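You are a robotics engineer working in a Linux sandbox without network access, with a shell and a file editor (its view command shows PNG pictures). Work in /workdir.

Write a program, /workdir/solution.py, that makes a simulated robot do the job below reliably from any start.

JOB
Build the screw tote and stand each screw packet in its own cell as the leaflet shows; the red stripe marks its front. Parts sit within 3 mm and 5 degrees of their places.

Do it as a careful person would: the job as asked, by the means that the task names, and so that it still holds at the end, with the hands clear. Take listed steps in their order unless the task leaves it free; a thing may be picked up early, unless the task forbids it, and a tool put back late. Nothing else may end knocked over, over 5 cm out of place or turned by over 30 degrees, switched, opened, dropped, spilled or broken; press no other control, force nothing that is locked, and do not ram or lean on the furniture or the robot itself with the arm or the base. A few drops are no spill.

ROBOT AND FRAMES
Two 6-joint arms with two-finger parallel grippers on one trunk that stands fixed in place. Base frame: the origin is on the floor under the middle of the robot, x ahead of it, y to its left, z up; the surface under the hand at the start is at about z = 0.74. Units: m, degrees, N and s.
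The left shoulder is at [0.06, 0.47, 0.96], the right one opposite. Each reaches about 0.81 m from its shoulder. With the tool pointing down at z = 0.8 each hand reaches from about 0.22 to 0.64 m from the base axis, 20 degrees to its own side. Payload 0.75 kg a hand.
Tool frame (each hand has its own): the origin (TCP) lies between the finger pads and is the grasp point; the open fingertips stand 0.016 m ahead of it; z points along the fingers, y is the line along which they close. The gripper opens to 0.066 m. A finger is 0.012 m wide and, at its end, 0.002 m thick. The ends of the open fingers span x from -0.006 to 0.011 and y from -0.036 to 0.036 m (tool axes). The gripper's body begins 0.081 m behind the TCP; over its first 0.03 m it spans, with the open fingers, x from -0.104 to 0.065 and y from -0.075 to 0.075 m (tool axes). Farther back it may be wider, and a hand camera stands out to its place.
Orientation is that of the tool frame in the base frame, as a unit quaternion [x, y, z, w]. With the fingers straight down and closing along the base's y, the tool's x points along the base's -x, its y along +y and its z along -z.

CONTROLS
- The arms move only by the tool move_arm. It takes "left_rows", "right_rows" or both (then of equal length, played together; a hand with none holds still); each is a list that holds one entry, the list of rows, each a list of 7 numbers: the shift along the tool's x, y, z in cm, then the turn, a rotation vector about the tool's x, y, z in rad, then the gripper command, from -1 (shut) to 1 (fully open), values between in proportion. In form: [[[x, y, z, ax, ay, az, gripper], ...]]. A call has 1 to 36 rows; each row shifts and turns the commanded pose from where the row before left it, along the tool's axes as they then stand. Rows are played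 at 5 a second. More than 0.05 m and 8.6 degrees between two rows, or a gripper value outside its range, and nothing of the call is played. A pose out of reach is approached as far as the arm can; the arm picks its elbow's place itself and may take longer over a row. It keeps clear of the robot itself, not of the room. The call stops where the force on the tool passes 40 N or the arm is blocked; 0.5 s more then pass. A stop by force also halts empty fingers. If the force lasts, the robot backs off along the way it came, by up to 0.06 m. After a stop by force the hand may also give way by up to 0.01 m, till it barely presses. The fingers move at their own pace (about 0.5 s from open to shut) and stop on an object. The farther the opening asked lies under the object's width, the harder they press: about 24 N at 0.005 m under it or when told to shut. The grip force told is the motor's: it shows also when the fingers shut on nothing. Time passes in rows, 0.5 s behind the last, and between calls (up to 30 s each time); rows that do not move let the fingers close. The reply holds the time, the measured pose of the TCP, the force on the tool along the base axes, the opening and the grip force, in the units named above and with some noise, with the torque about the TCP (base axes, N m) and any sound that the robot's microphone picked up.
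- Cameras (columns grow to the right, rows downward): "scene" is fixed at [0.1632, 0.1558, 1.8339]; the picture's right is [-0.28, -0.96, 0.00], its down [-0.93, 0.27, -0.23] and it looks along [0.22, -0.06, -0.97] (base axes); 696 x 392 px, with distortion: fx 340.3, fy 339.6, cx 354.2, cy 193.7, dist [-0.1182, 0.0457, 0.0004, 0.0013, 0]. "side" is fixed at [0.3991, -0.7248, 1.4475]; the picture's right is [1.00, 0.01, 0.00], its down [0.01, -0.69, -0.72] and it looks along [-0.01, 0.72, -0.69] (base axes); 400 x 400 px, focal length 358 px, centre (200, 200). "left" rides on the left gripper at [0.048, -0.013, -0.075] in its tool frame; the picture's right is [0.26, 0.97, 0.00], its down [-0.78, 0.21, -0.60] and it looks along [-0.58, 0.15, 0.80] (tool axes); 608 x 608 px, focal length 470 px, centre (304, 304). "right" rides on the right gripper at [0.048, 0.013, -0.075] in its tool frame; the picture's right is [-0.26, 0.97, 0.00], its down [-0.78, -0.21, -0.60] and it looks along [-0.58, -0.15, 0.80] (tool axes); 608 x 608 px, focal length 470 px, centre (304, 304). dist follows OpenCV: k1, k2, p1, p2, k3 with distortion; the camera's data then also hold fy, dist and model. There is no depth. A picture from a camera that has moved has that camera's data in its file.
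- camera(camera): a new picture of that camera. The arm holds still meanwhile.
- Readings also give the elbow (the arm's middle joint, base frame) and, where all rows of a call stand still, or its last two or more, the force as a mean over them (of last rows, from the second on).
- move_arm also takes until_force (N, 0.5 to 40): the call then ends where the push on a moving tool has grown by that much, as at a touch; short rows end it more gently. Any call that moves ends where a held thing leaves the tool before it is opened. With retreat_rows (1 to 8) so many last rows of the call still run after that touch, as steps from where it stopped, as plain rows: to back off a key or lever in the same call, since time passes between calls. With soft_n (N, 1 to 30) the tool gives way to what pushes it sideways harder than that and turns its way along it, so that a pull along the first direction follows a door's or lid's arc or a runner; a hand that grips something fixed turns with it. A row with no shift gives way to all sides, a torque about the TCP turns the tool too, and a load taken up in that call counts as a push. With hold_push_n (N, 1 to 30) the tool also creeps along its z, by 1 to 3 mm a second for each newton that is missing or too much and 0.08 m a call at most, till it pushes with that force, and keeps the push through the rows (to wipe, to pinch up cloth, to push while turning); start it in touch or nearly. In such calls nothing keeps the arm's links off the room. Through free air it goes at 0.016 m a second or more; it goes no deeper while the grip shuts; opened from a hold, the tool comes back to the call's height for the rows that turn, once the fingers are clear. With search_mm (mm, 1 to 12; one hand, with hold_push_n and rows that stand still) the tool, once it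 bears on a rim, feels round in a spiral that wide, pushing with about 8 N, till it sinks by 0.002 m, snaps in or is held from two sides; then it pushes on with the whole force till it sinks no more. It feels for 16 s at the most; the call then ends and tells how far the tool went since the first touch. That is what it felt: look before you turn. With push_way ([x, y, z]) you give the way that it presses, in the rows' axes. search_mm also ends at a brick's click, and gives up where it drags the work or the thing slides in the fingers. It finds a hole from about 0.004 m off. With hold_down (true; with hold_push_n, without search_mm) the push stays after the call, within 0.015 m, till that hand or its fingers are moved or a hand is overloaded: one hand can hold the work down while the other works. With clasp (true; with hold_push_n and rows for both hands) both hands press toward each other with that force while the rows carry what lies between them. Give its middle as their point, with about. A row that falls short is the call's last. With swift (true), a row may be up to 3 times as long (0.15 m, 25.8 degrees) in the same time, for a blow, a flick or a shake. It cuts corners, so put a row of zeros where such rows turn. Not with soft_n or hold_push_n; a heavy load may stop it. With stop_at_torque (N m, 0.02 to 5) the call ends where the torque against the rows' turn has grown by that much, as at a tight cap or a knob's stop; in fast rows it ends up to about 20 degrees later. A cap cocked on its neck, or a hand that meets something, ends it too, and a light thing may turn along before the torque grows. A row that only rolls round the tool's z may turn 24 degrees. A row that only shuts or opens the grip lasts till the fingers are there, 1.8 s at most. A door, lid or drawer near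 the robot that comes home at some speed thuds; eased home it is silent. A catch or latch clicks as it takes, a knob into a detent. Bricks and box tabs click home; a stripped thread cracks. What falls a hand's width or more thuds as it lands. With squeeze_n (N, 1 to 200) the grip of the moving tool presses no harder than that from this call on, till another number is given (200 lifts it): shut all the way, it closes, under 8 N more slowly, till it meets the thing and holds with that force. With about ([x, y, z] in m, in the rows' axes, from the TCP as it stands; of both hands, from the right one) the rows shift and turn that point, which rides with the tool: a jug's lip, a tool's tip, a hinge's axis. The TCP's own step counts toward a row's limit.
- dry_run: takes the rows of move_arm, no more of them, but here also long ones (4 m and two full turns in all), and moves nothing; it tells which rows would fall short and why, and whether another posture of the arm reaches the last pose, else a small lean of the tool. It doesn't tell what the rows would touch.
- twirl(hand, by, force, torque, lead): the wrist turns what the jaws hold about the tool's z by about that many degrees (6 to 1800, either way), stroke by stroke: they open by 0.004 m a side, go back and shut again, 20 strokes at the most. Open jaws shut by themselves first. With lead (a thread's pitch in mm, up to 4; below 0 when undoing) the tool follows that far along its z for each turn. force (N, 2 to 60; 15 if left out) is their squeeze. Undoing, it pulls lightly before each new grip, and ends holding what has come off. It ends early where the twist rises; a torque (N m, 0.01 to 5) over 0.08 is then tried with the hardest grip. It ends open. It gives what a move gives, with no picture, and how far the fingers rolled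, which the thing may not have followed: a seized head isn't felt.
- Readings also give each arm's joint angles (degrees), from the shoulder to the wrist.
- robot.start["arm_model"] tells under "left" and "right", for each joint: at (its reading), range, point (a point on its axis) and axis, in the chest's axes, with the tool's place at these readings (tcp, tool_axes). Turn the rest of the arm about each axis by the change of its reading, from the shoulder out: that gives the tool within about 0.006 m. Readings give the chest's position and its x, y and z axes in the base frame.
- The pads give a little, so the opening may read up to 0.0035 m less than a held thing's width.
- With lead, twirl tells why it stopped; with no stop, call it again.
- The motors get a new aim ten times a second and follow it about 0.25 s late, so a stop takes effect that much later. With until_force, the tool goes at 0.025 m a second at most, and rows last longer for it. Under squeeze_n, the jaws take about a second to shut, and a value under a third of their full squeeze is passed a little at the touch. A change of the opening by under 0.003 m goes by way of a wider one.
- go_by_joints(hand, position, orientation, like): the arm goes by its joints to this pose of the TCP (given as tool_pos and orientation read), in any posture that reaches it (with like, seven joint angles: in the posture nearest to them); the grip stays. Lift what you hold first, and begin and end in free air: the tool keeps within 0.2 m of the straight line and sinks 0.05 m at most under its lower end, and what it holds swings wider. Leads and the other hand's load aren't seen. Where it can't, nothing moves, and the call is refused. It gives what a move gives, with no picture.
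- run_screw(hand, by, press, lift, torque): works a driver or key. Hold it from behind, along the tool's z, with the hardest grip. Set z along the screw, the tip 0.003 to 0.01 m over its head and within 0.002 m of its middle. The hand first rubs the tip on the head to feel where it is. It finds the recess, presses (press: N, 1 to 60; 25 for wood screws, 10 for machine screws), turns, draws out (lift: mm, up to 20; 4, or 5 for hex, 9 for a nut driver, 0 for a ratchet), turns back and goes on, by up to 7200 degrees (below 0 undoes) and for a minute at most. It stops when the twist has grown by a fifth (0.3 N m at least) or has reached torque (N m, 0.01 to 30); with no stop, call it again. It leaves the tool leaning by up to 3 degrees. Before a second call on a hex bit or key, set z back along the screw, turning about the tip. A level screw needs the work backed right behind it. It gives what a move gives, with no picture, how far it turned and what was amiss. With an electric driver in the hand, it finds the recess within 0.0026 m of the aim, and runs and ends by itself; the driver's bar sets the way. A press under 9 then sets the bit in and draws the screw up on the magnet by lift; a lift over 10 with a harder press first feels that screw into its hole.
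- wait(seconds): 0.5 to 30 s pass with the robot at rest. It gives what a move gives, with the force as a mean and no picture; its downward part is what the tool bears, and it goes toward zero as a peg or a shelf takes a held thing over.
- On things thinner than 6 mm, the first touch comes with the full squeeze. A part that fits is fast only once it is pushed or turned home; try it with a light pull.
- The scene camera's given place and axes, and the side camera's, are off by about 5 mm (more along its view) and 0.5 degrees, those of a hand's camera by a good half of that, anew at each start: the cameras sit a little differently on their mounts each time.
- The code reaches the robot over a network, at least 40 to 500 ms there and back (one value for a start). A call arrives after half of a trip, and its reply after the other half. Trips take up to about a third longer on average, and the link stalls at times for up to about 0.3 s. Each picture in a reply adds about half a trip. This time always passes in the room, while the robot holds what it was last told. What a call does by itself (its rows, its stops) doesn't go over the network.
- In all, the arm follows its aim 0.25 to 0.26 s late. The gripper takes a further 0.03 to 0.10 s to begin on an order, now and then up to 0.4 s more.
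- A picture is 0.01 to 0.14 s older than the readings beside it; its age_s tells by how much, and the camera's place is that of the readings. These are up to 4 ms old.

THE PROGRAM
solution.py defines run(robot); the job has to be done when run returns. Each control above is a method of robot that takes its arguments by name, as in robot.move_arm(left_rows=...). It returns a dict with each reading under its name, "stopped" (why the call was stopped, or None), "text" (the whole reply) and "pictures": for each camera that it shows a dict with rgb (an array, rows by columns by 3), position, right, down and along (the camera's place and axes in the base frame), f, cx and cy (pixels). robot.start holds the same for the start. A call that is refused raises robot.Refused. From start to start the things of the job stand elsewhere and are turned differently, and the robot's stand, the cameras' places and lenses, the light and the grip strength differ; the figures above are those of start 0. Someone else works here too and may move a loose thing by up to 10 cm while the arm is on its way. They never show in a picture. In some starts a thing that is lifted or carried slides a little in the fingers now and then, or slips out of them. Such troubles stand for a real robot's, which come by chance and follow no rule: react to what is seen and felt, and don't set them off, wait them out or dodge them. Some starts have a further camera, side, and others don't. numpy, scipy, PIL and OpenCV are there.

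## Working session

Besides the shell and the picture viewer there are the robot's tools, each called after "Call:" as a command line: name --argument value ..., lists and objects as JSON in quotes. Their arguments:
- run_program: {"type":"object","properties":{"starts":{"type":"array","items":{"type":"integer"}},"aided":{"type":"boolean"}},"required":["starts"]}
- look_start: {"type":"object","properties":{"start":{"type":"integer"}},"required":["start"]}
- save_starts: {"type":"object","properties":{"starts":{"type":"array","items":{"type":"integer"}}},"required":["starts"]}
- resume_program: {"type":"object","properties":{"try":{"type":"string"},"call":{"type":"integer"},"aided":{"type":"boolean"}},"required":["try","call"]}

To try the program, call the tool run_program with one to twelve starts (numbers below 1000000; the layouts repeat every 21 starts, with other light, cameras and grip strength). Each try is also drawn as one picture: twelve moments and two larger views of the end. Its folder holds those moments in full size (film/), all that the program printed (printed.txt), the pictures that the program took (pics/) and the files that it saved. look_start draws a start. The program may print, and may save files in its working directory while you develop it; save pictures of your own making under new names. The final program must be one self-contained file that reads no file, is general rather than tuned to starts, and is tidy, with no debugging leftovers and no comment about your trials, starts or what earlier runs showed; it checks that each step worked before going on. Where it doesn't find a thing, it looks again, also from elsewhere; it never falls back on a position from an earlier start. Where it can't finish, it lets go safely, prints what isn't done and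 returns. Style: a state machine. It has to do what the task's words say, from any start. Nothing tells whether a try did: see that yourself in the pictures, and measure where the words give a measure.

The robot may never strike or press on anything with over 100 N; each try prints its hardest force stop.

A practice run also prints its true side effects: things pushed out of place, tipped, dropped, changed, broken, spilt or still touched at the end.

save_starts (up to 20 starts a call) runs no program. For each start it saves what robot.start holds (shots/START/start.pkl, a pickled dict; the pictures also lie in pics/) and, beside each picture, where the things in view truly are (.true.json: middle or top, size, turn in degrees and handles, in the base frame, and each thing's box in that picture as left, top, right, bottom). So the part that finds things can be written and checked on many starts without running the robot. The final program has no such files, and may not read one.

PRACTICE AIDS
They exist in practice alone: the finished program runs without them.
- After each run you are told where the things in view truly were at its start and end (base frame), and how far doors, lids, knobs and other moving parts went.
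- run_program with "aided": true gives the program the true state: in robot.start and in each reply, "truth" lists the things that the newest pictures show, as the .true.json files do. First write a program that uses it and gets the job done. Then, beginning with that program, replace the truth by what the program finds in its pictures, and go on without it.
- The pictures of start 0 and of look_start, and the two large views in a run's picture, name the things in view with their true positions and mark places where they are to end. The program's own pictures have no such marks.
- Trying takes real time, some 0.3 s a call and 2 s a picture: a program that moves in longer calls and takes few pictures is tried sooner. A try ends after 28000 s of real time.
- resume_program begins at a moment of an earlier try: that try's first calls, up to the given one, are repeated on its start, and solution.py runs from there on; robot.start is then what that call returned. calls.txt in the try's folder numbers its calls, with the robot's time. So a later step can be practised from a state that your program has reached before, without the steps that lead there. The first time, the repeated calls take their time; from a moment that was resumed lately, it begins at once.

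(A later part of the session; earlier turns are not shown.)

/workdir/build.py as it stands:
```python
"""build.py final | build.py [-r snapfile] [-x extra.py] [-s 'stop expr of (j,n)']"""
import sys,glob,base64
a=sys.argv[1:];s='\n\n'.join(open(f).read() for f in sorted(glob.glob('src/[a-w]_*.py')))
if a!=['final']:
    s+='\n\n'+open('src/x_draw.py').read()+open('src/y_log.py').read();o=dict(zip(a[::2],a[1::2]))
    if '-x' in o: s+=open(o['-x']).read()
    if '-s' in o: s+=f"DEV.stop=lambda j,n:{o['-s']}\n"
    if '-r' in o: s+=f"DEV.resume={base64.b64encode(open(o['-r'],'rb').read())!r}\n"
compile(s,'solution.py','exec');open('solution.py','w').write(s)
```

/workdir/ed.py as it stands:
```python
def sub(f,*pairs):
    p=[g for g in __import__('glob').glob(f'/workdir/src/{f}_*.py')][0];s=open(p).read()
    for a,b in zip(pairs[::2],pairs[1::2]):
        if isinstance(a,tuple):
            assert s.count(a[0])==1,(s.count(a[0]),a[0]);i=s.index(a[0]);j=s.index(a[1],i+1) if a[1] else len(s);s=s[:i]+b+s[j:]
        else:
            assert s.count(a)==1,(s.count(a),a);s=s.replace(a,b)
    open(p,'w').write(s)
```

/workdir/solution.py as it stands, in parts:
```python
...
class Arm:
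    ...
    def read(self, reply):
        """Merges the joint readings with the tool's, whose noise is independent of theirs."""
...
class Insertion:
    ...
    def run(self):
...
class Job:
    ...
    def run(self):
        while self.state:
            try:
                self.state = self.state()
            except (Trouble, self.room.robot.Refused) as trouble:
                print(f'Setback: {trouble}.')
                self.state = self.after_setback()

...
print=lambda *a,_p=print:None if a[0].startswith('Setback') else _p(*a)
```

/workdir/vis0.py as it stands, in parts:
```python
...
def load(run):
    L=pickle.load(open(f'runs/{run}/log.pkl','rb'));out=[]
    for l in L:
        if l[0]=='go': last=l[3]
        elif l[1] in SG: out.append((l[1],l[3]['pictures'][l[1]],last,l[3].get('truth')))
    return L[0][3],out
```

```bash
cd /workdir && cat src/h_skills.py
```

```text
# ---------------------------------------------------------------------------------------------
# Skills
# ---------------------------------------------------------------------------------------------

NUDGED = [(spread((2, 2, .1), (.1, .1, 1)),), (spread((10, 10, .1), (.1, .1, 6)),)]
# How far a part's leading edge lies from its middle (mm; below zero for a hole), and its tilt (degrees).
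LEADS = {'post': (7, 7, 6), 'rail': (0, -4.6, 8), 'handle': (103, 0, 2.5), 'packet': (0, 0, 0)}
# The way in: height over the rim and shift away from it (mm), and share of the tilt.
WAY_IN = ((3, 2.2, 1), (-3, 2.2, 1), (-6, -4, 1), (-8, 0, 0))
HANDLE_WAY_IN = ((3, 3, 1), (-4, 3, 1), (-6, -2.5, 1), (-9, -2, 0))


class Hands:
    def __init__(self, room):
        self.room, self.planner = room, Planner(room)

    def reach(self, arm, joints):
        """Takes the arm to these joint angles if there is a free path."""
        path = self.planner.route(arm, joints) if self.planner.apart(arm, joints) > .045 else None
        if path is None and not arm.other.held and self.park(arm.other):
            path = self.planner.route(arm, joints)
        if path is not None:
            arm.follow(path, free=False)
            arm.sync()
        return path is not None

    def travel(self, arm, pose):
        if not self.reach(arm, arm.solve(pose)):
            raise Trouble(f'the {arm.side} arm finds no free path')

    def park(self, arm, wide=False):
        """Takes the arm out of the way; says whether it had to move."""
        place, way = ([.2, .67, 1.05], 55) if wide else ([.27, .55, 1.0], 0)
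        joints = arm.solve(shift(np.multiply(place, [1, arm.outward, 1])) @ about(2, way * DEG * arm.outward) @ DOWN)
        if arm.joints[0] * arm.outward > joints[0] * arm.outward - 3 * DEG and arm.tool.pose[2, 3] > .98:
            return False
        path = self.planner.route(arm, joints)
        if path is not None:
            arm.follow(path, free=False)
        return path is not None

    def aim(self, arms, points, distance, dislike, solids=None):
        """Points the camera of the better placed of the arms at the points."""
        barred = []

        def rate(sight, poses):
            near = sum(np.exp(-norm(poses[:, :3, 3] - place, axis=1) / .08) for place in barred)
            return dislike(sight, poses) + 8 * near

        for _ in range(4):
            options = [(*self.planner.viewpoint(arm, points, distance, rate, solids), arm) for arm in arms]
            joints, _, arm = min(options, key=lambda option: option[1])
            if joints is None:
                break
            if self.reach(arm, joints):
                arm.set_grip(OPEN)
                return arm
            barred.append(arm.tool_at(joints)[:3, 3])
        raise Trouble('no hand finds a place to look from')

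    def look_at(self, *aim):
        return self.room.look(self.aim(*aim))[0]

    def calibrate(self, arm):
        """Looks at the tote's floor in differing postures, which shows the arm's errors."""
        floor, seen, good = self.room.floor, [], 0

        def dislike(sight, poses):
            return sum(2.5 * np.exp(2 * (sight @ old_sight - 1)) + 2.5 * np.exp(poses[:, :3, 0] @ old_x - 1)
                       for old_sight, old_x in seen) + 4 * np.maximum(sight[:, 2] + (.6 if seen else .9), 0)

        while good < 4:
            view = self.look_at([arm], carry(floor.pose, FLOOR.edges[::8, 0]), .27, dislike)
            seen.append((unit(floor.middle - view.frame.pose[:3, 3]), arm.tool.pose[:3, 0]))
            if self.room.follow(view, [floor]).quality > GOOD_FIT:
                self.room.track(view, [floor])
                good += 1
            elif len(seen) - good > 2:
                self.room.lose(floor)
                raise Missing(f'the {arm.side} camera does not find the floor of the tote')

    def inspect(self, thing):
        """Looks at a thing from close by until it is known how it stands."""
        room, seen = self.room, []

        def dislike(sight, _):
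            across = np.abs(sight @ thing.pose[:3, :2]).min(1) * (thing.checked or thing.shape is not POST)
            return sum(2 * np.exp(3 * (sight @ old - 1)) for old in seen) + 12 * (sight[:, 2] + .75) ** 2 - 2 * across

        for _ in range(4):
            if thing.checked and thing.facing_known:
                return
            view = self.look_at(room.arms, carry(thing.pose, thing.shape.paint), .13 + thing.shape.size, dislike,
                                room.solids([thing]))
            seen.append(unit(thing.middle - view.frame.pose[:3, 3]))
            room.track(view, [thing])
            room.confirm(view, thing)
        if not thing.checked:
            room.lose(thing)
            raise Missing(f'the {thing.name} is not where it was seen')

    def pick(self, thing, move):
        room, arm = self.room, move.arm
        planned = thing.pose
        ready = planned @ move.grasp @ move.cant @ shift(-STAND_OFF * Z)
        spread_to = next((width for width in (OPEN, .05, .035) if width > move.width and
                          self.planner.gap(arm, arm.solve(ready), width, room.solids()) > .006), opening(thing.shape, move.width))
        arm.set_grip(min(arm.grip, spread_to))
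        self.travel(arm, ready)
        arm.set_grip(spread_to)
        view, = room.look(arm)
        room.track(view, [thing])
        if not room.confirm(view, thing) or np.any(np.abs(offset(planned, thing.pose)) > spread(6, 8)):
            raise Trouble(f'the {thing.name} has moved')
        goal = thing.pose @ move.grasp @ move.cant
        arm.set_grip(opening(thing.shape, move.width))
        arm.settle(goal @ shift(-STAND_OFF * Z), 2.5 * MM)
        for back, within in ((.022, 2 * MM), (0, .8 * MM)):
            arm.glide(goal @ shift(-back * Z), step=.006)
            arm.settle(goal @ shift(-back * Z), within)
        if norm(offset(arm.tool.pose, goal)[:3]) > 4 * MM:
            raise Trouble(f'the fingers do not get around the {thing.name}')
        arm.set_grip(0)
        if not -4 * MM < arm.width - move.width < 2 * MM + .07 * move.width:
            raise Trouble(f'the fingers have not got the {thing.name}')
        arm.held, pinch = thing, arm.tool.pose @ shift(PINCH)
        thing.attach(arm.tool)
        thing.relabel(move.grasp @ move.cant @ inverse(move.grasp))
        thing.loosen(spread((.4, 1.5, .4), (2, .7, 2)), pinch)
        thing.pin(arm.tool, arm.tool.pose @ inverse(move.grasp), spread((50, .4, 50), (1.2, 50, 1)), pinch)
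        thing.loosen(.5 * np.abs(offset(shift(PINCH), move.cant @ shift(PINCH))), pinch)

    def lift(self, arm):
        """Raises the held thing until it is clear of what it stood in."""
        poses = raised(arm.tool.pose, np.arange(.025, .1, .01))
        joints = arm.solve(poses)
        merit = np.minimum(self.planner.clearance(arm, joints, self.room.solids([arm.held])), .005)
        able = arm.leeway(joints) > -6 * DEG
        if able.any():
            arm.glide(poses[able][merit[able].argmax()], step=.006)

    def watch_load(self, arm, view):
        """Finds how the held thing lies in the fingers, where it may have slid."""
        pinch = arm.tool.pose @ shift(PINCH)
        arm.held.loosen(spread((.3, .1, .3), (.4, .4, .2)), pinch)
        slacks = [(spread((2, .2, 2), (1, 4, .5)), pinch), (spread((5, .4, 5), (3, 12, 2)), pinch)]
        return self.room.follow(view, [arm.held], slacks)

    def let_go(self, arm, width, parent=None):
        thing, arm.held = arm.held, None
        thing.attach(parent)
        arm.set_grip(width)
        self.back_off(arm)

    @staticmethod
    def back_off(arm):
        near, far = arm.tool.pose @ shift([-.015 * Z, -STAND_OFF * Z])
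        try:
            arm.follow([*arm.line(near, .005, arm.tool.pose), *arm.line(far, .015, near)])
        except Stopped:
            arm.set_grip(min(arm.grip + .004, OPEN))
            arm.glide(far, step=.006)

    def put(self, move):
        """Sets the held thing down on the table."""
        arm, thing = move.arm, move.arm.held
        self.travel(arm, raised(move.target, .025) @ inverse(thing.local))
        view, = self.room.look(arm)
        self.room.track(view)
        self.watch_load(arm, view)
        goal = move.target @ inverse(thing.local)
        arm.glide(raised(goal, .005), step=.007)
        arm.glide(raised(goal, -.001), step=.002, free=False)
        self.let_go(arm, opening(thing.shape, move.width))
        self.room.rest(thing)

    def lower_and_let_go(self, arm):
        """Sets the held thing on whatever lies under it."""
        poses = raised(arm.tool.pose, -np.arange(0, .3, .003))
        touching = self.planner.clearance(arm, arm.solve(poses), self.room.solids([arm.held])) < .002
        arm.glide(poses[touching.argmax()], step=.006)
        self.let_go(arm, min(arm.width + .008, OPEN))

    def drag_floor(self, stops):
        """Slides the floor along the table, with a fingertip in each of its slots."""
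        floor, planner = self.room.floor, self.planner
        poses, solids = np.array([floor.pose, *stops]), self.room.solids([floor])
        costs = sum(planner.crowding(FLOOR, pose, cost, solids, opening, 0)
                    for pose, cost in zip(poses, planner.ease(FLOOR, poses)))
        if not np.isfinite(costs.min()):
            half = offset(floor.pose, stops[0]) / 2
            if norm(half[:3]) < .02:
                raise Trouble('no hand can draw the floor of the tote near')
            return self.drag_floor([floor.pose @ motion(half)])
        hold = grasps(FLOOR)
        side, index = divmod(costs.argmin(), len(hold.poses))
        arm = self.room.arms[side]
        self.pick(floor, Carry(arm, hold.poses[index], hold.widths[index], stops[-1], True, IDENTITY))
        for stop in stops:
            arm.glide(stop @ inverse(floor.local), step=.008, free=False)
        self.let_go(arm, opening(FLOOR, hold.widths[index]))
        return self.room.rest(floor)

    def push_tote(self, way):
        """Pushes the tote along the table, with both fingertips against the rim of its floor."""
        floor, solids = self.room.floor, self.room.solids()
        facing = floor.pose @ (IDENTITY if rotate(floor.pose, Y) @ way > 0 else HALF_TURN)
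        across, ahead, _ = rotate(inverse(facing), way)
        contact = facing @ shift([-.085 * across / ahead, -.085, -.009]) @ about(2, math.pi / 2)
        options = []
        for arm, lean, roll in itertools.product(self.room.arms, np.arange(-10, 56, 5) * DEG, (0, math.pi)):
            tool = contact @ about(1, -lean) @ about(2, roll) @ DOWN @ shift(-FINGERTIP)
            poses = shift([-.012 * unit(way) + .03 * Z, -.012 * unit(way), way, way + .03 * unit(way)]) @ tool
            joints = arm.solve(poses)
            if self.planner.gap(arm, joints[:2], OPEN, solids).min() > .002:
                options.append((min(arm.leeway(joints).min(), .2) - .2 * abs(lean - 35 * DEG), arm, poses))
        merit, arm, (above, ready, end, _) = max(options, key=lambda option: option[0], default=(-1, None, [None] * 4))
        if merit < -.1:
            raise Trouble('no hand can push the tote')
        self.park(arm.other)
        self.travel(arm, above)
        arm.set_grip(OPEN)
        arm.glide(ready)
        arm.settle(ready)
        try:
            arm.glide(end, step=.006, free=False)
            lag = np.clip((end - arm.tool.pose)[:3, 3] @ unit(way), 0, .03)
            arm.follow(arm.line(shift(lag * unit(way)) @ end, .006, end), free=False)
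        finally:
            gone = max((arm.tool.pose - ready)[:3, 3] @ unit(way) - .012, 0)
            floor.reset(None, shift(gone * unit(way)) @ floor.pose, spread((10, 4, .1), (.1, .1, 6)))
            floor.checked = False
        start = arm.tool.pose
        arm.glide(shift(-.015 * unit(way) + .005 * Z) @ start, shift(-.04 * unit(way) + .05 * Z) @ start, free=False)


class Insertion:
    """Brings the held thing into its seat. The arms are less exact than the fits are tight, so the
    part is tilted, dipped into the opening with one edge, slid against the rim and righted."""

    def __init__(self, hands, move, seat):
        self.hands, self.room, self.planner, self.floor = hands, hands.room, hands.planner, hands.room.floor
        self.arm, self.thing, self.width, self.seat = move.arm, move.arm.held, move.width, seat
        self.watchers = [self.arm]
        *lead, tilt = LEADS.get(seat.shape.kind, (0, 3, 8))
        self.lead, self.tilt = np.array(lead) * MM, tilt * DEG
        self.thing.relabel(inverse(seat.shape.nearest(self.place, move.target)) @ self.place)

    @property
    def place(self):
        return self.floor.pose @ self.seat.local

    @property
    def error(self):
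        return offset(self.place, self.thing.pose)

    def tool_for(self, height, aside=(0, 0), way=(0, 0)):
        pivot = np.r_[-self.lead * way, self.seat.shape.corners[:, 2].min()]
        tilt = turn(self.tilt * np.cross(Z, np.sign(pivot)))
        return self.place @ shift(np.r_[aside, height] + pivot) @ tilt @ shift(-pivot) @ inverse(self.thing.local)

    def look(self, *arms):
        """Whether the floor and the held thing are both found."""
        floor = load = False
        for view in self.room.look(*arms):
            floor |= self.room.follow(view, self.room.family(self.floor), NUDGED).quality > GOOD_FIT
            load |= self.hands.watch_load(self.arm, view).quality > GOOD_FIT
        return floor and load

    def call_watcher(self):
        arm, shape = self.arm, self.seat.shape
        points = shape.edges[:, 0]
        points = carry(raised(self.place, self.seat.entry + .003), points[points[:, 2] < points[:, 2].min() + .02][::3])
        arm.claims = arm.solve(np.array([self.tool_for(0), self.tool_for(self.seat.entry, way=self.ways()[0])]))
        try:
            self.hands.aim([arm.other], points, .12 + 1.2 * shape.size, solids=self.room.solids([self.thing]),
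                           dislike=lambda sight, _: 8 * (sight[:, 2] + .6) ** 2 + 2 * (sight @ self.place[:3, 0]) ** 2)
        finally:
            arm.claims = []
        self.watchers = [arm.other, arm]

    def ways(self):
        """The directions in which the part can be tilted, the best first."""
        ways = np.unique(grid((-1, 1), (-1, 1)) * (self.lead != 0), axis=0)
        joints = self.arm.solve(np.array([self.tool_for(self.seat.entry - .003, way=way) for way in ways]))
        gaps = self.planner.gap(self.arm, joints, self.width, self.room.solids([self.thing]))
        merit = np.minimum(gaps / .005, 1) + np.minimum(self.arm.leeway(joints) / (15 * DEG), 1)
        return ways[np.argsort(self.arm.tool_at(joints)[:, 2, 2] - merit)]

    def approach(self):
        arm = self.arm
        self.hands.travel(arm, self.tool_for(self.seat.entry + .018))
        self.thing.loosen(spread((1, 0, 1), (0, 1, 0)), arm.tool.pose @ shift(PINCH))
        if not self.look(arm) or self.thing.doubt(self.floor)[:2].max() > (.4 if self.tilt else .9) * MM:
            self.call_watcher()
            if not self.look(arm.other):
                raise Trouble(f'the {self.thing.name} is not seen over the tote')

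    def enter(self, way):
        arm, entry = self.arm, self.seat.entry
        above, *onward = (self.tool_for(entry + height * MM, aside * MM * way, tilt * way)
                          for height, aside, tilt in (HANDLE_WAY_IN if self.seat.shape is HANDLE else WAY_IN))
        arm.glide(raised(above, .003), step=.006)
        arm.settle(above)
        arm.glide(*onward, step=.0018, free=False)
        self.look(*self.watchers)
        error = self.error
        return error[2] + abs(error[4]) * self.seat.shape.corners[:, 0].max() < entry - .003

    def lower(self):
        """Pushes the part down its guides, and pecks where it sticks."""
        stuck = False
        for _ in range(20):
            height, aside = self.error[2], RANDOM.normal(size=2) * .5 * MM * stuck
            goal = max(height - (.007 if stuck else .012), -.003)
            self.arm.glide(*[self.tool_for(height + .002, aside)] * stuck, self.tool_for(goal, aside), step=.003, free=False)
            stuck = bool(self.error[2] > goal + .003)
            if goal < -.002 and self.error[2] < 1.5 * MM:
                return True
        return False

    def run(self):
        self.approach()
        for attempt in range(6):
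            ways = self.ways()
            if self.enter(ways[attempt // 2 % len(ways)]) and self.lower():
                self.look(*self.watchers)
                if np.all(np.abs(self.error) < spread(1.6, (4, 1.5, 2.5)) + self.thing.doubt(self.floor)):
                    self.hands.let_go(self.arm, release(self.seat.shape, max(self.width, self.arm.width + MM)), self.floor)
                    return
            self.arm.glide(raised(self.arm.tool.pose, self.seat.entry + .008 - self.error[2]), step=.004, free=False)
            if len(self.watchers) == 1:
                self.call_watcher()
            self.look(*self.watchers)
        raise Trouble(f'the {self.thing.name} does not go in')
```

```bash
cd /workdir && cat src/i_job.py; cat t_dry.py st.py lg
```

```text
# ---------------------------------------------------------------------------------------------
# The job
# ---------------------------------------------------------------------------------------------

MOST_SETBACKS, MOST_ROUNDS = 10, 30     # without headway


class Seat:
    """A place on the tote's floor, the step that fills it and the height from which it guides its part."""

    def __init__(self, step, shape, place, degrees, entry):
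        self.step, self.shape, self.entry = step, shape, entry * MM
        self.local = shift(np.array(place) * MM) @ about(2, degrees * DEG)
        self.thing = None


def frame_seats():
    seats = [Seat(2, POST, (x * POST_X, y * POST_Y, 0), 90 * i, TENON)
             for i, (x, y) in enumerate(((-1, -1), (1, -1), (1, 1), (-1, 1)))]
    for side in (-1, 1):
        seats += [Seat(3, DIVIDER, (side * SLOT_X, 0, -SLOT_DEPTH), 90, SLOT_DEPTH),
                  Seat(4, SHORT_WALL, (side * POST_X, 0, 0), 90, POST_TOP),
                  Seat(4, LONG_WALL, (0, side * POST_Y, 0), 0, POST_TOP),
                  Seat(6, RAIL, (side * POST_X, 0, POST_TOP), 90, PEG_TOP - POST_TOP)]
    return seats + [Seat(5, HANDLE, (0, 0, 0), 0, 44)]


def read_plan(view):
    """The cell (column, row) of each colour in the leaflet's view from above, or None.
    Row -1 is next to the red stripe."""
    def patches(colour):
        mask = cv2.morphologyEx(view.tint(colour).astype(np.uint8), cv2.MORPH_OPEN, np.ones((4, 4), np.uint8))
        _, _, stats, middles = cv2.connectedComponentsWithStats(mask)
        return sorted((p for p in zip(stats[1:, 4], middles[1:]) if 60 < p[0] < 6000), key=lambda p: -p[0])[:6]

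    cells, known, options = grid((-1, 0, 1), (-1, 1), [1]), ('red', 'green', 'blue', 'purple'), []
    for four in itertools.product(*map(patches, known)):
        areas, middles = np.array([p[0] for p in four]), np.array([p[1] for p in four])
        if areas.max() > 2 * areas.min() or np.ptp(middles, axis=0).max() > 5 * math.sqrt(areas.mean()):
            continue
        for order in map(list, itertools.permutations(range(6), 4)):
            lattice = np.linalg.lstsq(cells[order], middles, None)[0]
            error = np.abs(cells[order] @ lattice - middles).max() / math.sqrt(areas.mean())
            stripe = view.tint('red')[view.index(grid((-.5, 0, .5), np.linspace(-3, -2.3, 8), [1]) @ lattice)]
            if error < .12 and .6 < -np.linalg.det(lattice[:2]) / areas.mean() < 1.5 and stripe.reshape(3, 8).any(1).all():
                rest = sorted(set(range(6)) - set(order), key=lambda i: view.hue[view.index(cells[i] @ lattice)])
                orange, yellow = (view.hue[view.index(cells[i] @ lattice)] for i in rest)
                if view.shows(cells @ lattice).all() and 10 < orange < 35 < yellow < 70:
                    options.append((error, dict(zip(known + ('orange', 'yellow'), cells[order + rest, :2].tolist()))))
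    return min(options, key=lambda option: option[0])[1] if options else None


class Job:
    """The state machine. Each state is a method that returns the next one."""

    def __init__(self, robot):
        self.room = Room(robot)
        self.hands = Hands(self.room)
        self.planner = self.hands.planner
        self.seats = frame_seats()
        self.holder_home = self.sites = None
        self.thing = self.move = self.goals = None
        self.calibrated = self.plan_read = self.stock_taken = self.floor_near = self.abandoned = False
        self.setbacks = self.rounds = 0     # since the last headway
        self.state = self.survey

    def run(self):
        while self.state:
            try:
                self.state = self.state()
            except (Trouble, self.room.robot.Refused) as trouble:
                print(f'Setback: {trouble}.')
                self.state = self.after_setback()

    def after_setback(self):
        self.setbacks += 1
        self.planner.whim = .5 * (self.setbacks - 1)
        if self.setbacks > MOST_SETBACKS:
            if self.abandoned or not self.due:
                return self.finish
            self.abandoned = True
            self.headway()
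        return self.recover

    def headway(self):
        self.setbacks = self.rounds = self.planner.whim = 0

    @property
    def due(self):
        """The open seats of the leaflet's first unfinished step."""
        open_seats = [seat for seat in self.seats if not seat.thing]
        return [seat for seat in open_seats if seat.step == min(seat.step for seat in open_seats)]

    def decide(self):
        room = self.room
        self.rounds += 1
        if self.rounds > MOST_ROUNDS:
            raise Trouble('the work makes no headway')
        if self.abandoned or not self.due:
            return self.tidy
        if not self.calibrated:
            return self.calibrate if room.floor.found else self.survey
        if not self.plan_read:
            return self.read_leaflet
        if not self.stock_taken:
            return self.take_stock
        if not room.floor.found:
            return self.search
        return self.choose if self.floor_near else self.make_room

    def survey(self):
        room = self.room
        for arm in room.arms:
            self.hands.park(arm, wide=True)
        view = room.overview()
        if not room.leaflet:
            room.map_table(view)
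        for thing in room.things:
            if not thing.found and not thing.parent and room.discover(view, thing) and thing in (room.floor, room.rack):
                room.follow(view, room.family(thing))
        if not (room.floor.found or self.calibrated):
            raise Trouble('the floor of the tote is not in view')
        return self.decide

    def calibrate(self):
        for arm in self.room.arms:
            self.hands.park(arm.other)
            self.hands.calibrate(arm)
        self.calibrated = True
        return self.decide

    def read_leaflet(self):
        shape, pose = self.room.leaflet
        points = carry(pose, grid(shape.boxes[0, 1, 0] * np.array([.25, .45, .65]), [-.004], (.04, .08)))
        seen = []

        def dislike(sight, _):
            return 4 * (1 - sight @ rotate(pose, unit(Y - .6 * Z))) + sum(2 * np.exp(8 * (sight @ old - 1)) for old in seen)

        for _ in range(5):
            view = self.hands.look_at(self.room.arms, points, .27, dislike)
            seen.append(unit(points.mean(0) - view.frame.pose[:3, 3]))
            self.room.track(view)
            plan = read_plan(view)
            if plan:
                self.seats += [Seat(7, PACKETS[colour], (column * CELL_X, row * CELL_Y, 0), 0, 62)
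                               for colour, (column, row) in plan.items()]
                self.plan_read = True
                return self.decide
        raise Trouble('the plan on the leaflet cannot be read')

    def take_stock(self):
        """Makes sure of every thing from close by, before the hands go down among them."""
        room = self.room
        unseen = [thing for thing in room.present if not thing.checked]
        if unseen:
            self.hands.inspect(max(unseen, key=lambda thing: thing.middle[1]))
            return self.decide
        self.stock_taken = True
        self.headway()
        return self.decide if room.present == room.things else self.search

    def search(self):
        """Looks for what is missing: from overhead, then with the hands' cameras all over the table."""
        room = self.room
        missing = [thing for thing in room.things if not thing.found and not thing.parent]
        spots = [thing.middle * [1, 1, 0] + TABLE_Z * Z for thing in missing if thing.astray]
        spots += list(grid(room.table[0, 0] + np.array([.12, .33]), room.table[:, 1].mean() + np.linspace(-.5, .5, 5), [TABLE_Z]))
        self.survey()
        for spot in spots:
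            for thing in missing:
                if thing.found:
                    with contextlib.suppress(Missing):
                        self.hands.inspect(thing)
            if all(thing.found for thing in missing):
                return self.decide
            view = self.hands.look_at(room.arms, spot + grid((-.08, 0, .08), (-.08, 0, .08), [.02]), .3,
                                      lambda sight, _: 4 * (1 + sight[:, 2]))
            room.track(view)
            for thing in missing:
                if not thing.found:
                    room.discover(view, thing)
        raise Trouble('not found: ' + ', '.join(thing.name for thing in missing if not thing.checked))

    def awkwardness(self, site):
        """How hard it is for the arms to fill the seats of a floor at this site."""
        total = 0
        for seat in self.seats:
            shape, board = seat.shape, seat.shape in BOARDS
            twins = [site @ twin.local for twin in self.seats if twin.shape is shape and twin is not seat and board]
            sources = twins + [thing.pose for thing in self.room.things if thing.shape is shape]
            costs = self.planner.ease(shape, np.array(sources))
            costs[:len(twins)] += 3
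            costs += self.planner.ease(shape, site @ seat.local @ shape.symmetries).min(0)
            total += min(costs.min(), 20 if board else 4)
            if shape.kind == 'packet':      # beside the handle, only a hand that points straight down has room
                span = min(norm((site @ seat.local)[:2, 3] - arm.shoulder[:2]) for arm in self.room.arms)
                total += 500 * max(span - .575, 0)
        return total

    def floor_way(self):
        """The stops on the floor's way to a site between the arms, and the poses that it sweeps."""
        room, start = self.room, self.room.floor.pose
        rack = Solids.of(room.family(room.rack))
        if self.sites is None:
            places = grid([max(.338, room.table[0, 0] + .078)], np.arange(-.12, .121, .01), [start[2, 3]])
            self.sites = sorted(shift(places) @ about(2, math.copysign(math.pi / 2, heading(start))),
                                key=lambda site: self.awkwardness(site) + 40 * abs(site[1, 3]))
        for site in self.sites:
            for stops in ([site], [shift((start - site)[0, 3] * .8 * X) @ site, site]):
                swept = np.concatenate([a @ motion(np.linspace(0, 1, 9)[1:, None] * offset(a, b))
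                                        for a, b in itertools.pairwise([start, *stops])])
                gaps = [rack.distance(carry(pose, FLOOR.edges[:, 0])).min() for pose in (start, *swept)]
                if gaps[-1] > .03 and min(gaps) > min(gaps[0] - .003, .02):
                    return stops, swept
        raise Trouble('there is no site for the tote between the arms')

    def make_room(self):
        """Sets aside what stands between the floor and the site, where both hands reach every seat."""
        room = self.room
        if self.holder_home is None and room.holder.found:
            self.holder_home = room.holder.pose
        self.hands.inspect(room.floor)
        room.review()
        stops, swept = self.floor_way()
        reserved = [(FLOOR, pose) for pose in swept]
        way, site = Solids(reserved[2:]), Solids(reserved[-1:])
        for thing in room.small[::-1] + [room.holder]:
            points = carry(thing.pose, thing.shape.edges[:, 0]) * [1, 1, 0] + TABLE_Z * Z
            in_holder = thing.shape is POST and Solids.of([room.holder]).distance(points).min() <= 0
            if thing.found and (in_holder or way.distance(points).min() < .015 or site.distance(points).min() < .03):
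                self.hands.inspect(thing)
                goals, costs = self.planner.places(thing, [level(thing.pose)], reserved, lambda spots: (
                    norm(spots - thing.middle, axis=1) + 10 * (.12 - site.distance(spots, .12)) +
                    10 * self.planner.remoteness(spots)), 30)
                self.thing, self.move, self.goals = thing, self.planner.carry(thing, goals, costs, reserved=reserved), None
                return self.pick
        self.hands.drag_floor(stops)
        self.floor_near = norm(offset(stops[-1], room.floor.pose)[:3]) < .015
        if self.floor_near:
            self.headway()
        return self.decide

    def choose(self):
        """Picks the next part in the leaflet's order and plans its move."""
        room = self.room
        due = self.due
        room.review()
        loose = [thing for thing in room.present if not thing.seat and any(seat.shape is thing.shape for seat in due)]
        if len(loose) < len(due) and not (loose and self.setbacks > 2):
            return self.search
        thing = self.thing if self.thing in loose else min(loose, key=lambda t: norm(t.middle - room.floor.middle))
        self.hands.inspect(room.floor)
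        self.hands.inspect(thing)
        self.goals = [seat for seat in due if seat.shape is thing.shape]
        goals = np.concatenate([room.floor.pose @ seat.local @ thing.shape.symmetries for seat in self.goals])
        options = [(thing, False)]
        if thing.shape in BOARDS:       # rather than stand a board on its edge, pass one on from the seat beside
            options[:0] = [(board, True) for board in [thing] + [b for b in room.boards if b.seat and b.shape is thing.shape]]
        for self.thing, direct in options:
            with contextlib.suppress(Trouble):
                self.move = self.planner.carry(self.thing, goals, rise=self.goals[0].entry + .015, direct=direct)
                return self.pick
        raise Trouble(f'no way is found to seat the {thing.name}')

    def pick(self):
        self.hands.pick(self.thing, self.move)
        if self.thing.seat:
            self.thing.seat.thing = self.thing.seat = None
        self.hands.lift(self.move.arm)
        return self.insert if self.goals and self.move.final else self.set_down

    def set_down(self):
        self.hands.put(self.move)
        return self.decide

    def insert(self):
        target = carry(inverse(self.room.floor.pose) @ self.move.target, self.thing.shape.middle)
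        seat = min(self.goals, key=lambda seat: norm(seat.local[:2, 3] - target[:2]))
        insertion = Insertion(self.hands, self.move, seat)
        insertion.run()
        self.thing.reset(self.room.floor, seat.local, spread((.5, .5, .3), 1))
        for view in self.room.look(*insertion.watchers):
            self.room.follow(view, self.room.family(self.room.floor), NUDGED)
        seat.thing, self.thing.seat = self.thing, seat
        self.headway()
        return self.decide

    def recover(self):
        """Empties the hands after a setback and takes them clear."""
        room = self.room
        for arm in room.arms:
            if arm.other.held and self.planner.apart(arm, arm.joints) < .06:
                self.hands.park(arm)
        for arm in room.arms:
            thing = arm.held
            if thing and arm.width < .5 * self.move.width:
                room.lose(thing)
                arm.held = None
            elif thing is room.floor:
                self.hands.let_go(arm, opening(FLOOR, self.move.width))
                room.rest(thing)
                thing.checked = False
            elif thing:
                self.hands.lift(arm)
                self.move = self.planner.aside(self.move)
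                return self.set_down
            if self.planner.gap(arm, arm.joints, arm.width, room.solids()) < .012:
                arm.set_grip(max(arm.grip, min(arm.width + .008, OPEN)))
                self.hands.back_off(arm)
        return self.decide

    def tidy(self):
        """Puts the posts' holder back where it stood, and first pushes the tote off that place."""
        room, holder, home = self.room, self.room.holder, self.holder_home
        if home is None:
            return self.finish
        if not (holder.found and room.floor.found):
            return self.search
        self.hands.inspect(holder)
        if np.all(np.abs(offset(home, holder.pose)) < spread(28, 15)):
            return self.finish
        self.hands.inspect(room.floor)
        shifts = grid((-.018, 0, .018), (-.018, 0, .018), [0])
        goals, tote = shift(shifts) @ home, room.family(room.floor)
        outlines = carry(goals, HOLDER.edges[:, 0])

        def gaps(solids, way=0):
            return solids.distance(outlines - way).min(1)

        free = (gaps(room.solids([holder, *tote])) > .004) & (room.inside_table(outlines).min(1) > 0)
        if (free & (gaps(Solids.of(tote)) > .018)).any():
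            free &= gaps(Solids.of(tote)) > .018
            self.thing, self.goals = holder, None
            self.move = self.planner.carry(holder, goals[free], 50 * norm(shifts[free], axis=1))
            return self.pick
        others, rim = room.solids(tote), carry(room.floor.pose, FLOOR.edges[:, 0])
        pushes = sorted(grid(np.arange(.02, .3, .01), np.arange(-30, 31, 10) * DEG), key=lambda p: p[0] + .2 * abs(p[1]))
        for (behind, ahead), (length, angle) in itertools.product(((.04, .03), (.025, .015), (.02, .003)), pushes):
            way = length * rotate(about(2, angle), X)
            if ((free & (gaps(Solids.of(tote[:1]), way) > behind)).any() and
                    min(others.distance(rim + share * way).min() for share in (.25, .5, .75, 1)) > ahead):
                self.hands.push_tote(way / math.ceil(length / .11))
                return self.decide
        raise Trouble('there is no room to put the holder back')

    def finish(self):
        """Lets go, takes the hands clear and tells what is not done."""
        for arm in self.room.arms:
            with contextlib.suppress(Trouble, self.room.robot.Refused):
                if arm.held:
                    self.hands.lower_and_let_go(arm)
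                self.hands.park(arm)
        undone = [seat.shape.name for seat in self.seats if not seat.thing] + ['packets'] * (not self.plan_read)
        if self.holder_home is not None and norm(offset(self.holder_home, self.room.holder.pose)[:3]) > .045:
            undone.append('holder of the posts')
        print('Not done, not in place: ' + ', '.join(undone) if undone else 'The tote is built and filled.')
        return None


def run(robot):
    Job(robot).run()
"""t_dry.py snapglob... : runs the job from a snapshot with ideal arms and no vision"""
from dev import *
import traceback
class F: quality=1.
L=[];N=collections.Counter()
def follow(s,path,free=True):
    path=np.array(path);N['rows']+=len(path)+4.5;N['calls']+=1
    if s.leeway(path).min()<-4*DEG: L.append(f'!range{s.leeway(path).min()/DEG:.0f}')
    if Planner.apart(s,path).min()<.02: L.append(f'!apart{Planner.apart(s,path).min()/MM:.0f}')
    s.joints=path[-1];s.torque=burden(s.joints);return ''
def set_grip(s,w): s.grip=w;s.width=w or N['w']
def confirm(s,v,t): t.checked=True;t.facing[0]=9;t.attach(t.parent);t.belief.fade(t.slot,0,spread(.05,.05));return True
def look(s,*arms): N['pics']+=len(arms);return [types.SimpleNamespace(frame=a.camera) for a in arms]
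Arm.sync=lambda s:None;Arm.follow=follow;Arm.set_grip=set_grip;Room.confirm=confirm;Room.look=look;Room.track=Room.review=lambda *a:None;Room.follow=lambda *a:F
op=Hands.pick
def pick(s,t,m):
    N['w']=m.width;ln=lambda p:round(math.degrees(math.acos(np.clip(-(p@m.grasp)[2,2],-1,1))))
    L.append(f'{t.name[:3]}{m.arm.side[0].upper()}{ln(t.pose) or ""}{"/%d"%ln(m.target) if ln(m.target)!=ln(t.pose) else ""}{"" if m.final else "*"}');op(s,t,m)
Hands.pick=pick
opu=Hands.push_tote
def push(s,w): L.append(f'push{(w[:2]*1000).round()}');opu(s,w)
Hands.push_tote=push
oa=Job.after_setback
def after(s):
    e=sys.exc_info()[1];L.append(f'\n  !!{e} {[f.name for f in traceback.extract_tb(e.__traceback__)][1:]}');N['sb']+=1;open(f'/tmp/fail{N["name"]}_{N["sb"]}.snap','wb').write(freeze(s,s.room.robot))
    return oa(s) if N['sb']<3 else None
Job.after_setback=after;S.print=lambda *a:None
def go(job,name):
    [b.reset(job.room.rack,s[1],spread(.1,.1)) for b,s in zip(job.room.boards,RACK_SLOTS) if b.parent is job.room.rack]
    L.clear();N.clear();N['name']=name;t=time.process_time();job.run()
    print(name,' '.join(L),f"| open {sum(not s.thing for s in job.seats)} real~{(N['rows']*.13+N['calls']*.3+N['pics']*2.3)/60:.0f}min cpu{time.process_time()-t:.0f}",flush=True)
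if __name__=='__main__':
    for f in sys.argv[1:]: go(thaw(open(f,'rb').read(),Fake(None)),f.split('/')[1][9:])
"""st.py RUN: per start, one token per move: name arm lean/elbow #looks"""
import sys,glob,re,pickle,numpy as np
for d in sorted(glob.glob(f'runs/{sys.argv[1]}*'),key=lambda d:int(d.split('start')[1])):
    M={m[1]:m for m in pickle.load(open(d+'/moves.pkl','rb'))};o=[];cur=None;last=''
    def close():
        global cur
        if cur:
            if cur[2]>int(sys.argv[2]): o.append(f'{cur[0]}/{cur[1]:.0f}#{cur[2]}@{cur[3]}')
            cur=None
    for l in open(d+'/log.txt'):
        n=int(l[1:].split()[0])
        if 'PLAN' in l: m=re.search(r'PLAN (.*) (left|right) .*lean (\d+) (\d+)',l);plan=m[1][:3]+m[2][0].upper()+m[4]
        if 'STATE' in l or 'TROUBLE' in l: close()
        if 'STATE insert' in l: cur=[plan,0,0,n]
        if cur and 'move' in l and n in M and M[n][7] and not cur[1]: cur[1]=np.degrees(M[n][3][2])
        if cur and 'ERR' in l: cur[2]+=1
        if 'TROUBLE' in l or 'CRASH' in l:
            t=re.sub(r'\b(the|is|a) ','',l.split('] ',1)[1].replace('TROUBLE ','').split(' [')[0])[:60]
            o.append('!' if t==last and o[-1][-1] in '!>' else f'<{n} {t}>');last=t
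        if 'END' in l: o.append(l.strip())
    print(d[14:]+':',' '.join(o).replace('! !','!!'))
#!/bin/bash
# lg 023_start21 from to [regex]
awk -v a=$2 -v b=$3 '{n=substr($1,2)+0; if(n>=a&&n<=b)print}' /workdir/runs/$1/log.txt | grep -E "${4:-.}" | sed -E 's/ +/ /g; s/\[ /[/g; s/\. / /g; s/ real .*//' | cut -c1-${W:-150}
```

```bash
cd /workdir && python3 - <<'E'
from ed import sub
sub('y',"print=lambda *a,_p=print:None if a[0].startswith('Setback') else _p(*a)","print=lambda *a,_p=print,**k:None if a[0].startswith('Setback') else _p(*a,**k)")
E
python3 build.py
cat > smoke.py <<'E'
"""runs solution.py against a stub robot for a few calls"""
import sys,os,pickle,types,copy
os.makedirs('/tmp/smoke',exist_ok=True);st=pickle.load(open('/workdir/shots/0/start.pkl','rb'));os.chdir('/tmp/smoke')
class R:
    start=st;n=0
    class Refused(Exception): pass
    def __getattr__(s,k):
        def f(**kw):
            R.n+=1
            if R.n>8: raise KeyboardInterrupt
            return dict(copy.deepcopy(st),stopped=None,text='')
        return f
S=types.ModuleType('solution');sys.modules['solution']=S;exec(compile(open('/workdir/solution.py').read(),'/workdir/solution.py','exec'),S.__dict__)
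try: S.run(R())
except KeyboardInterrupt: pass
print('smoke ok',R.n)
E
python3 smoke.py
```

```text
smoke ok 9
```

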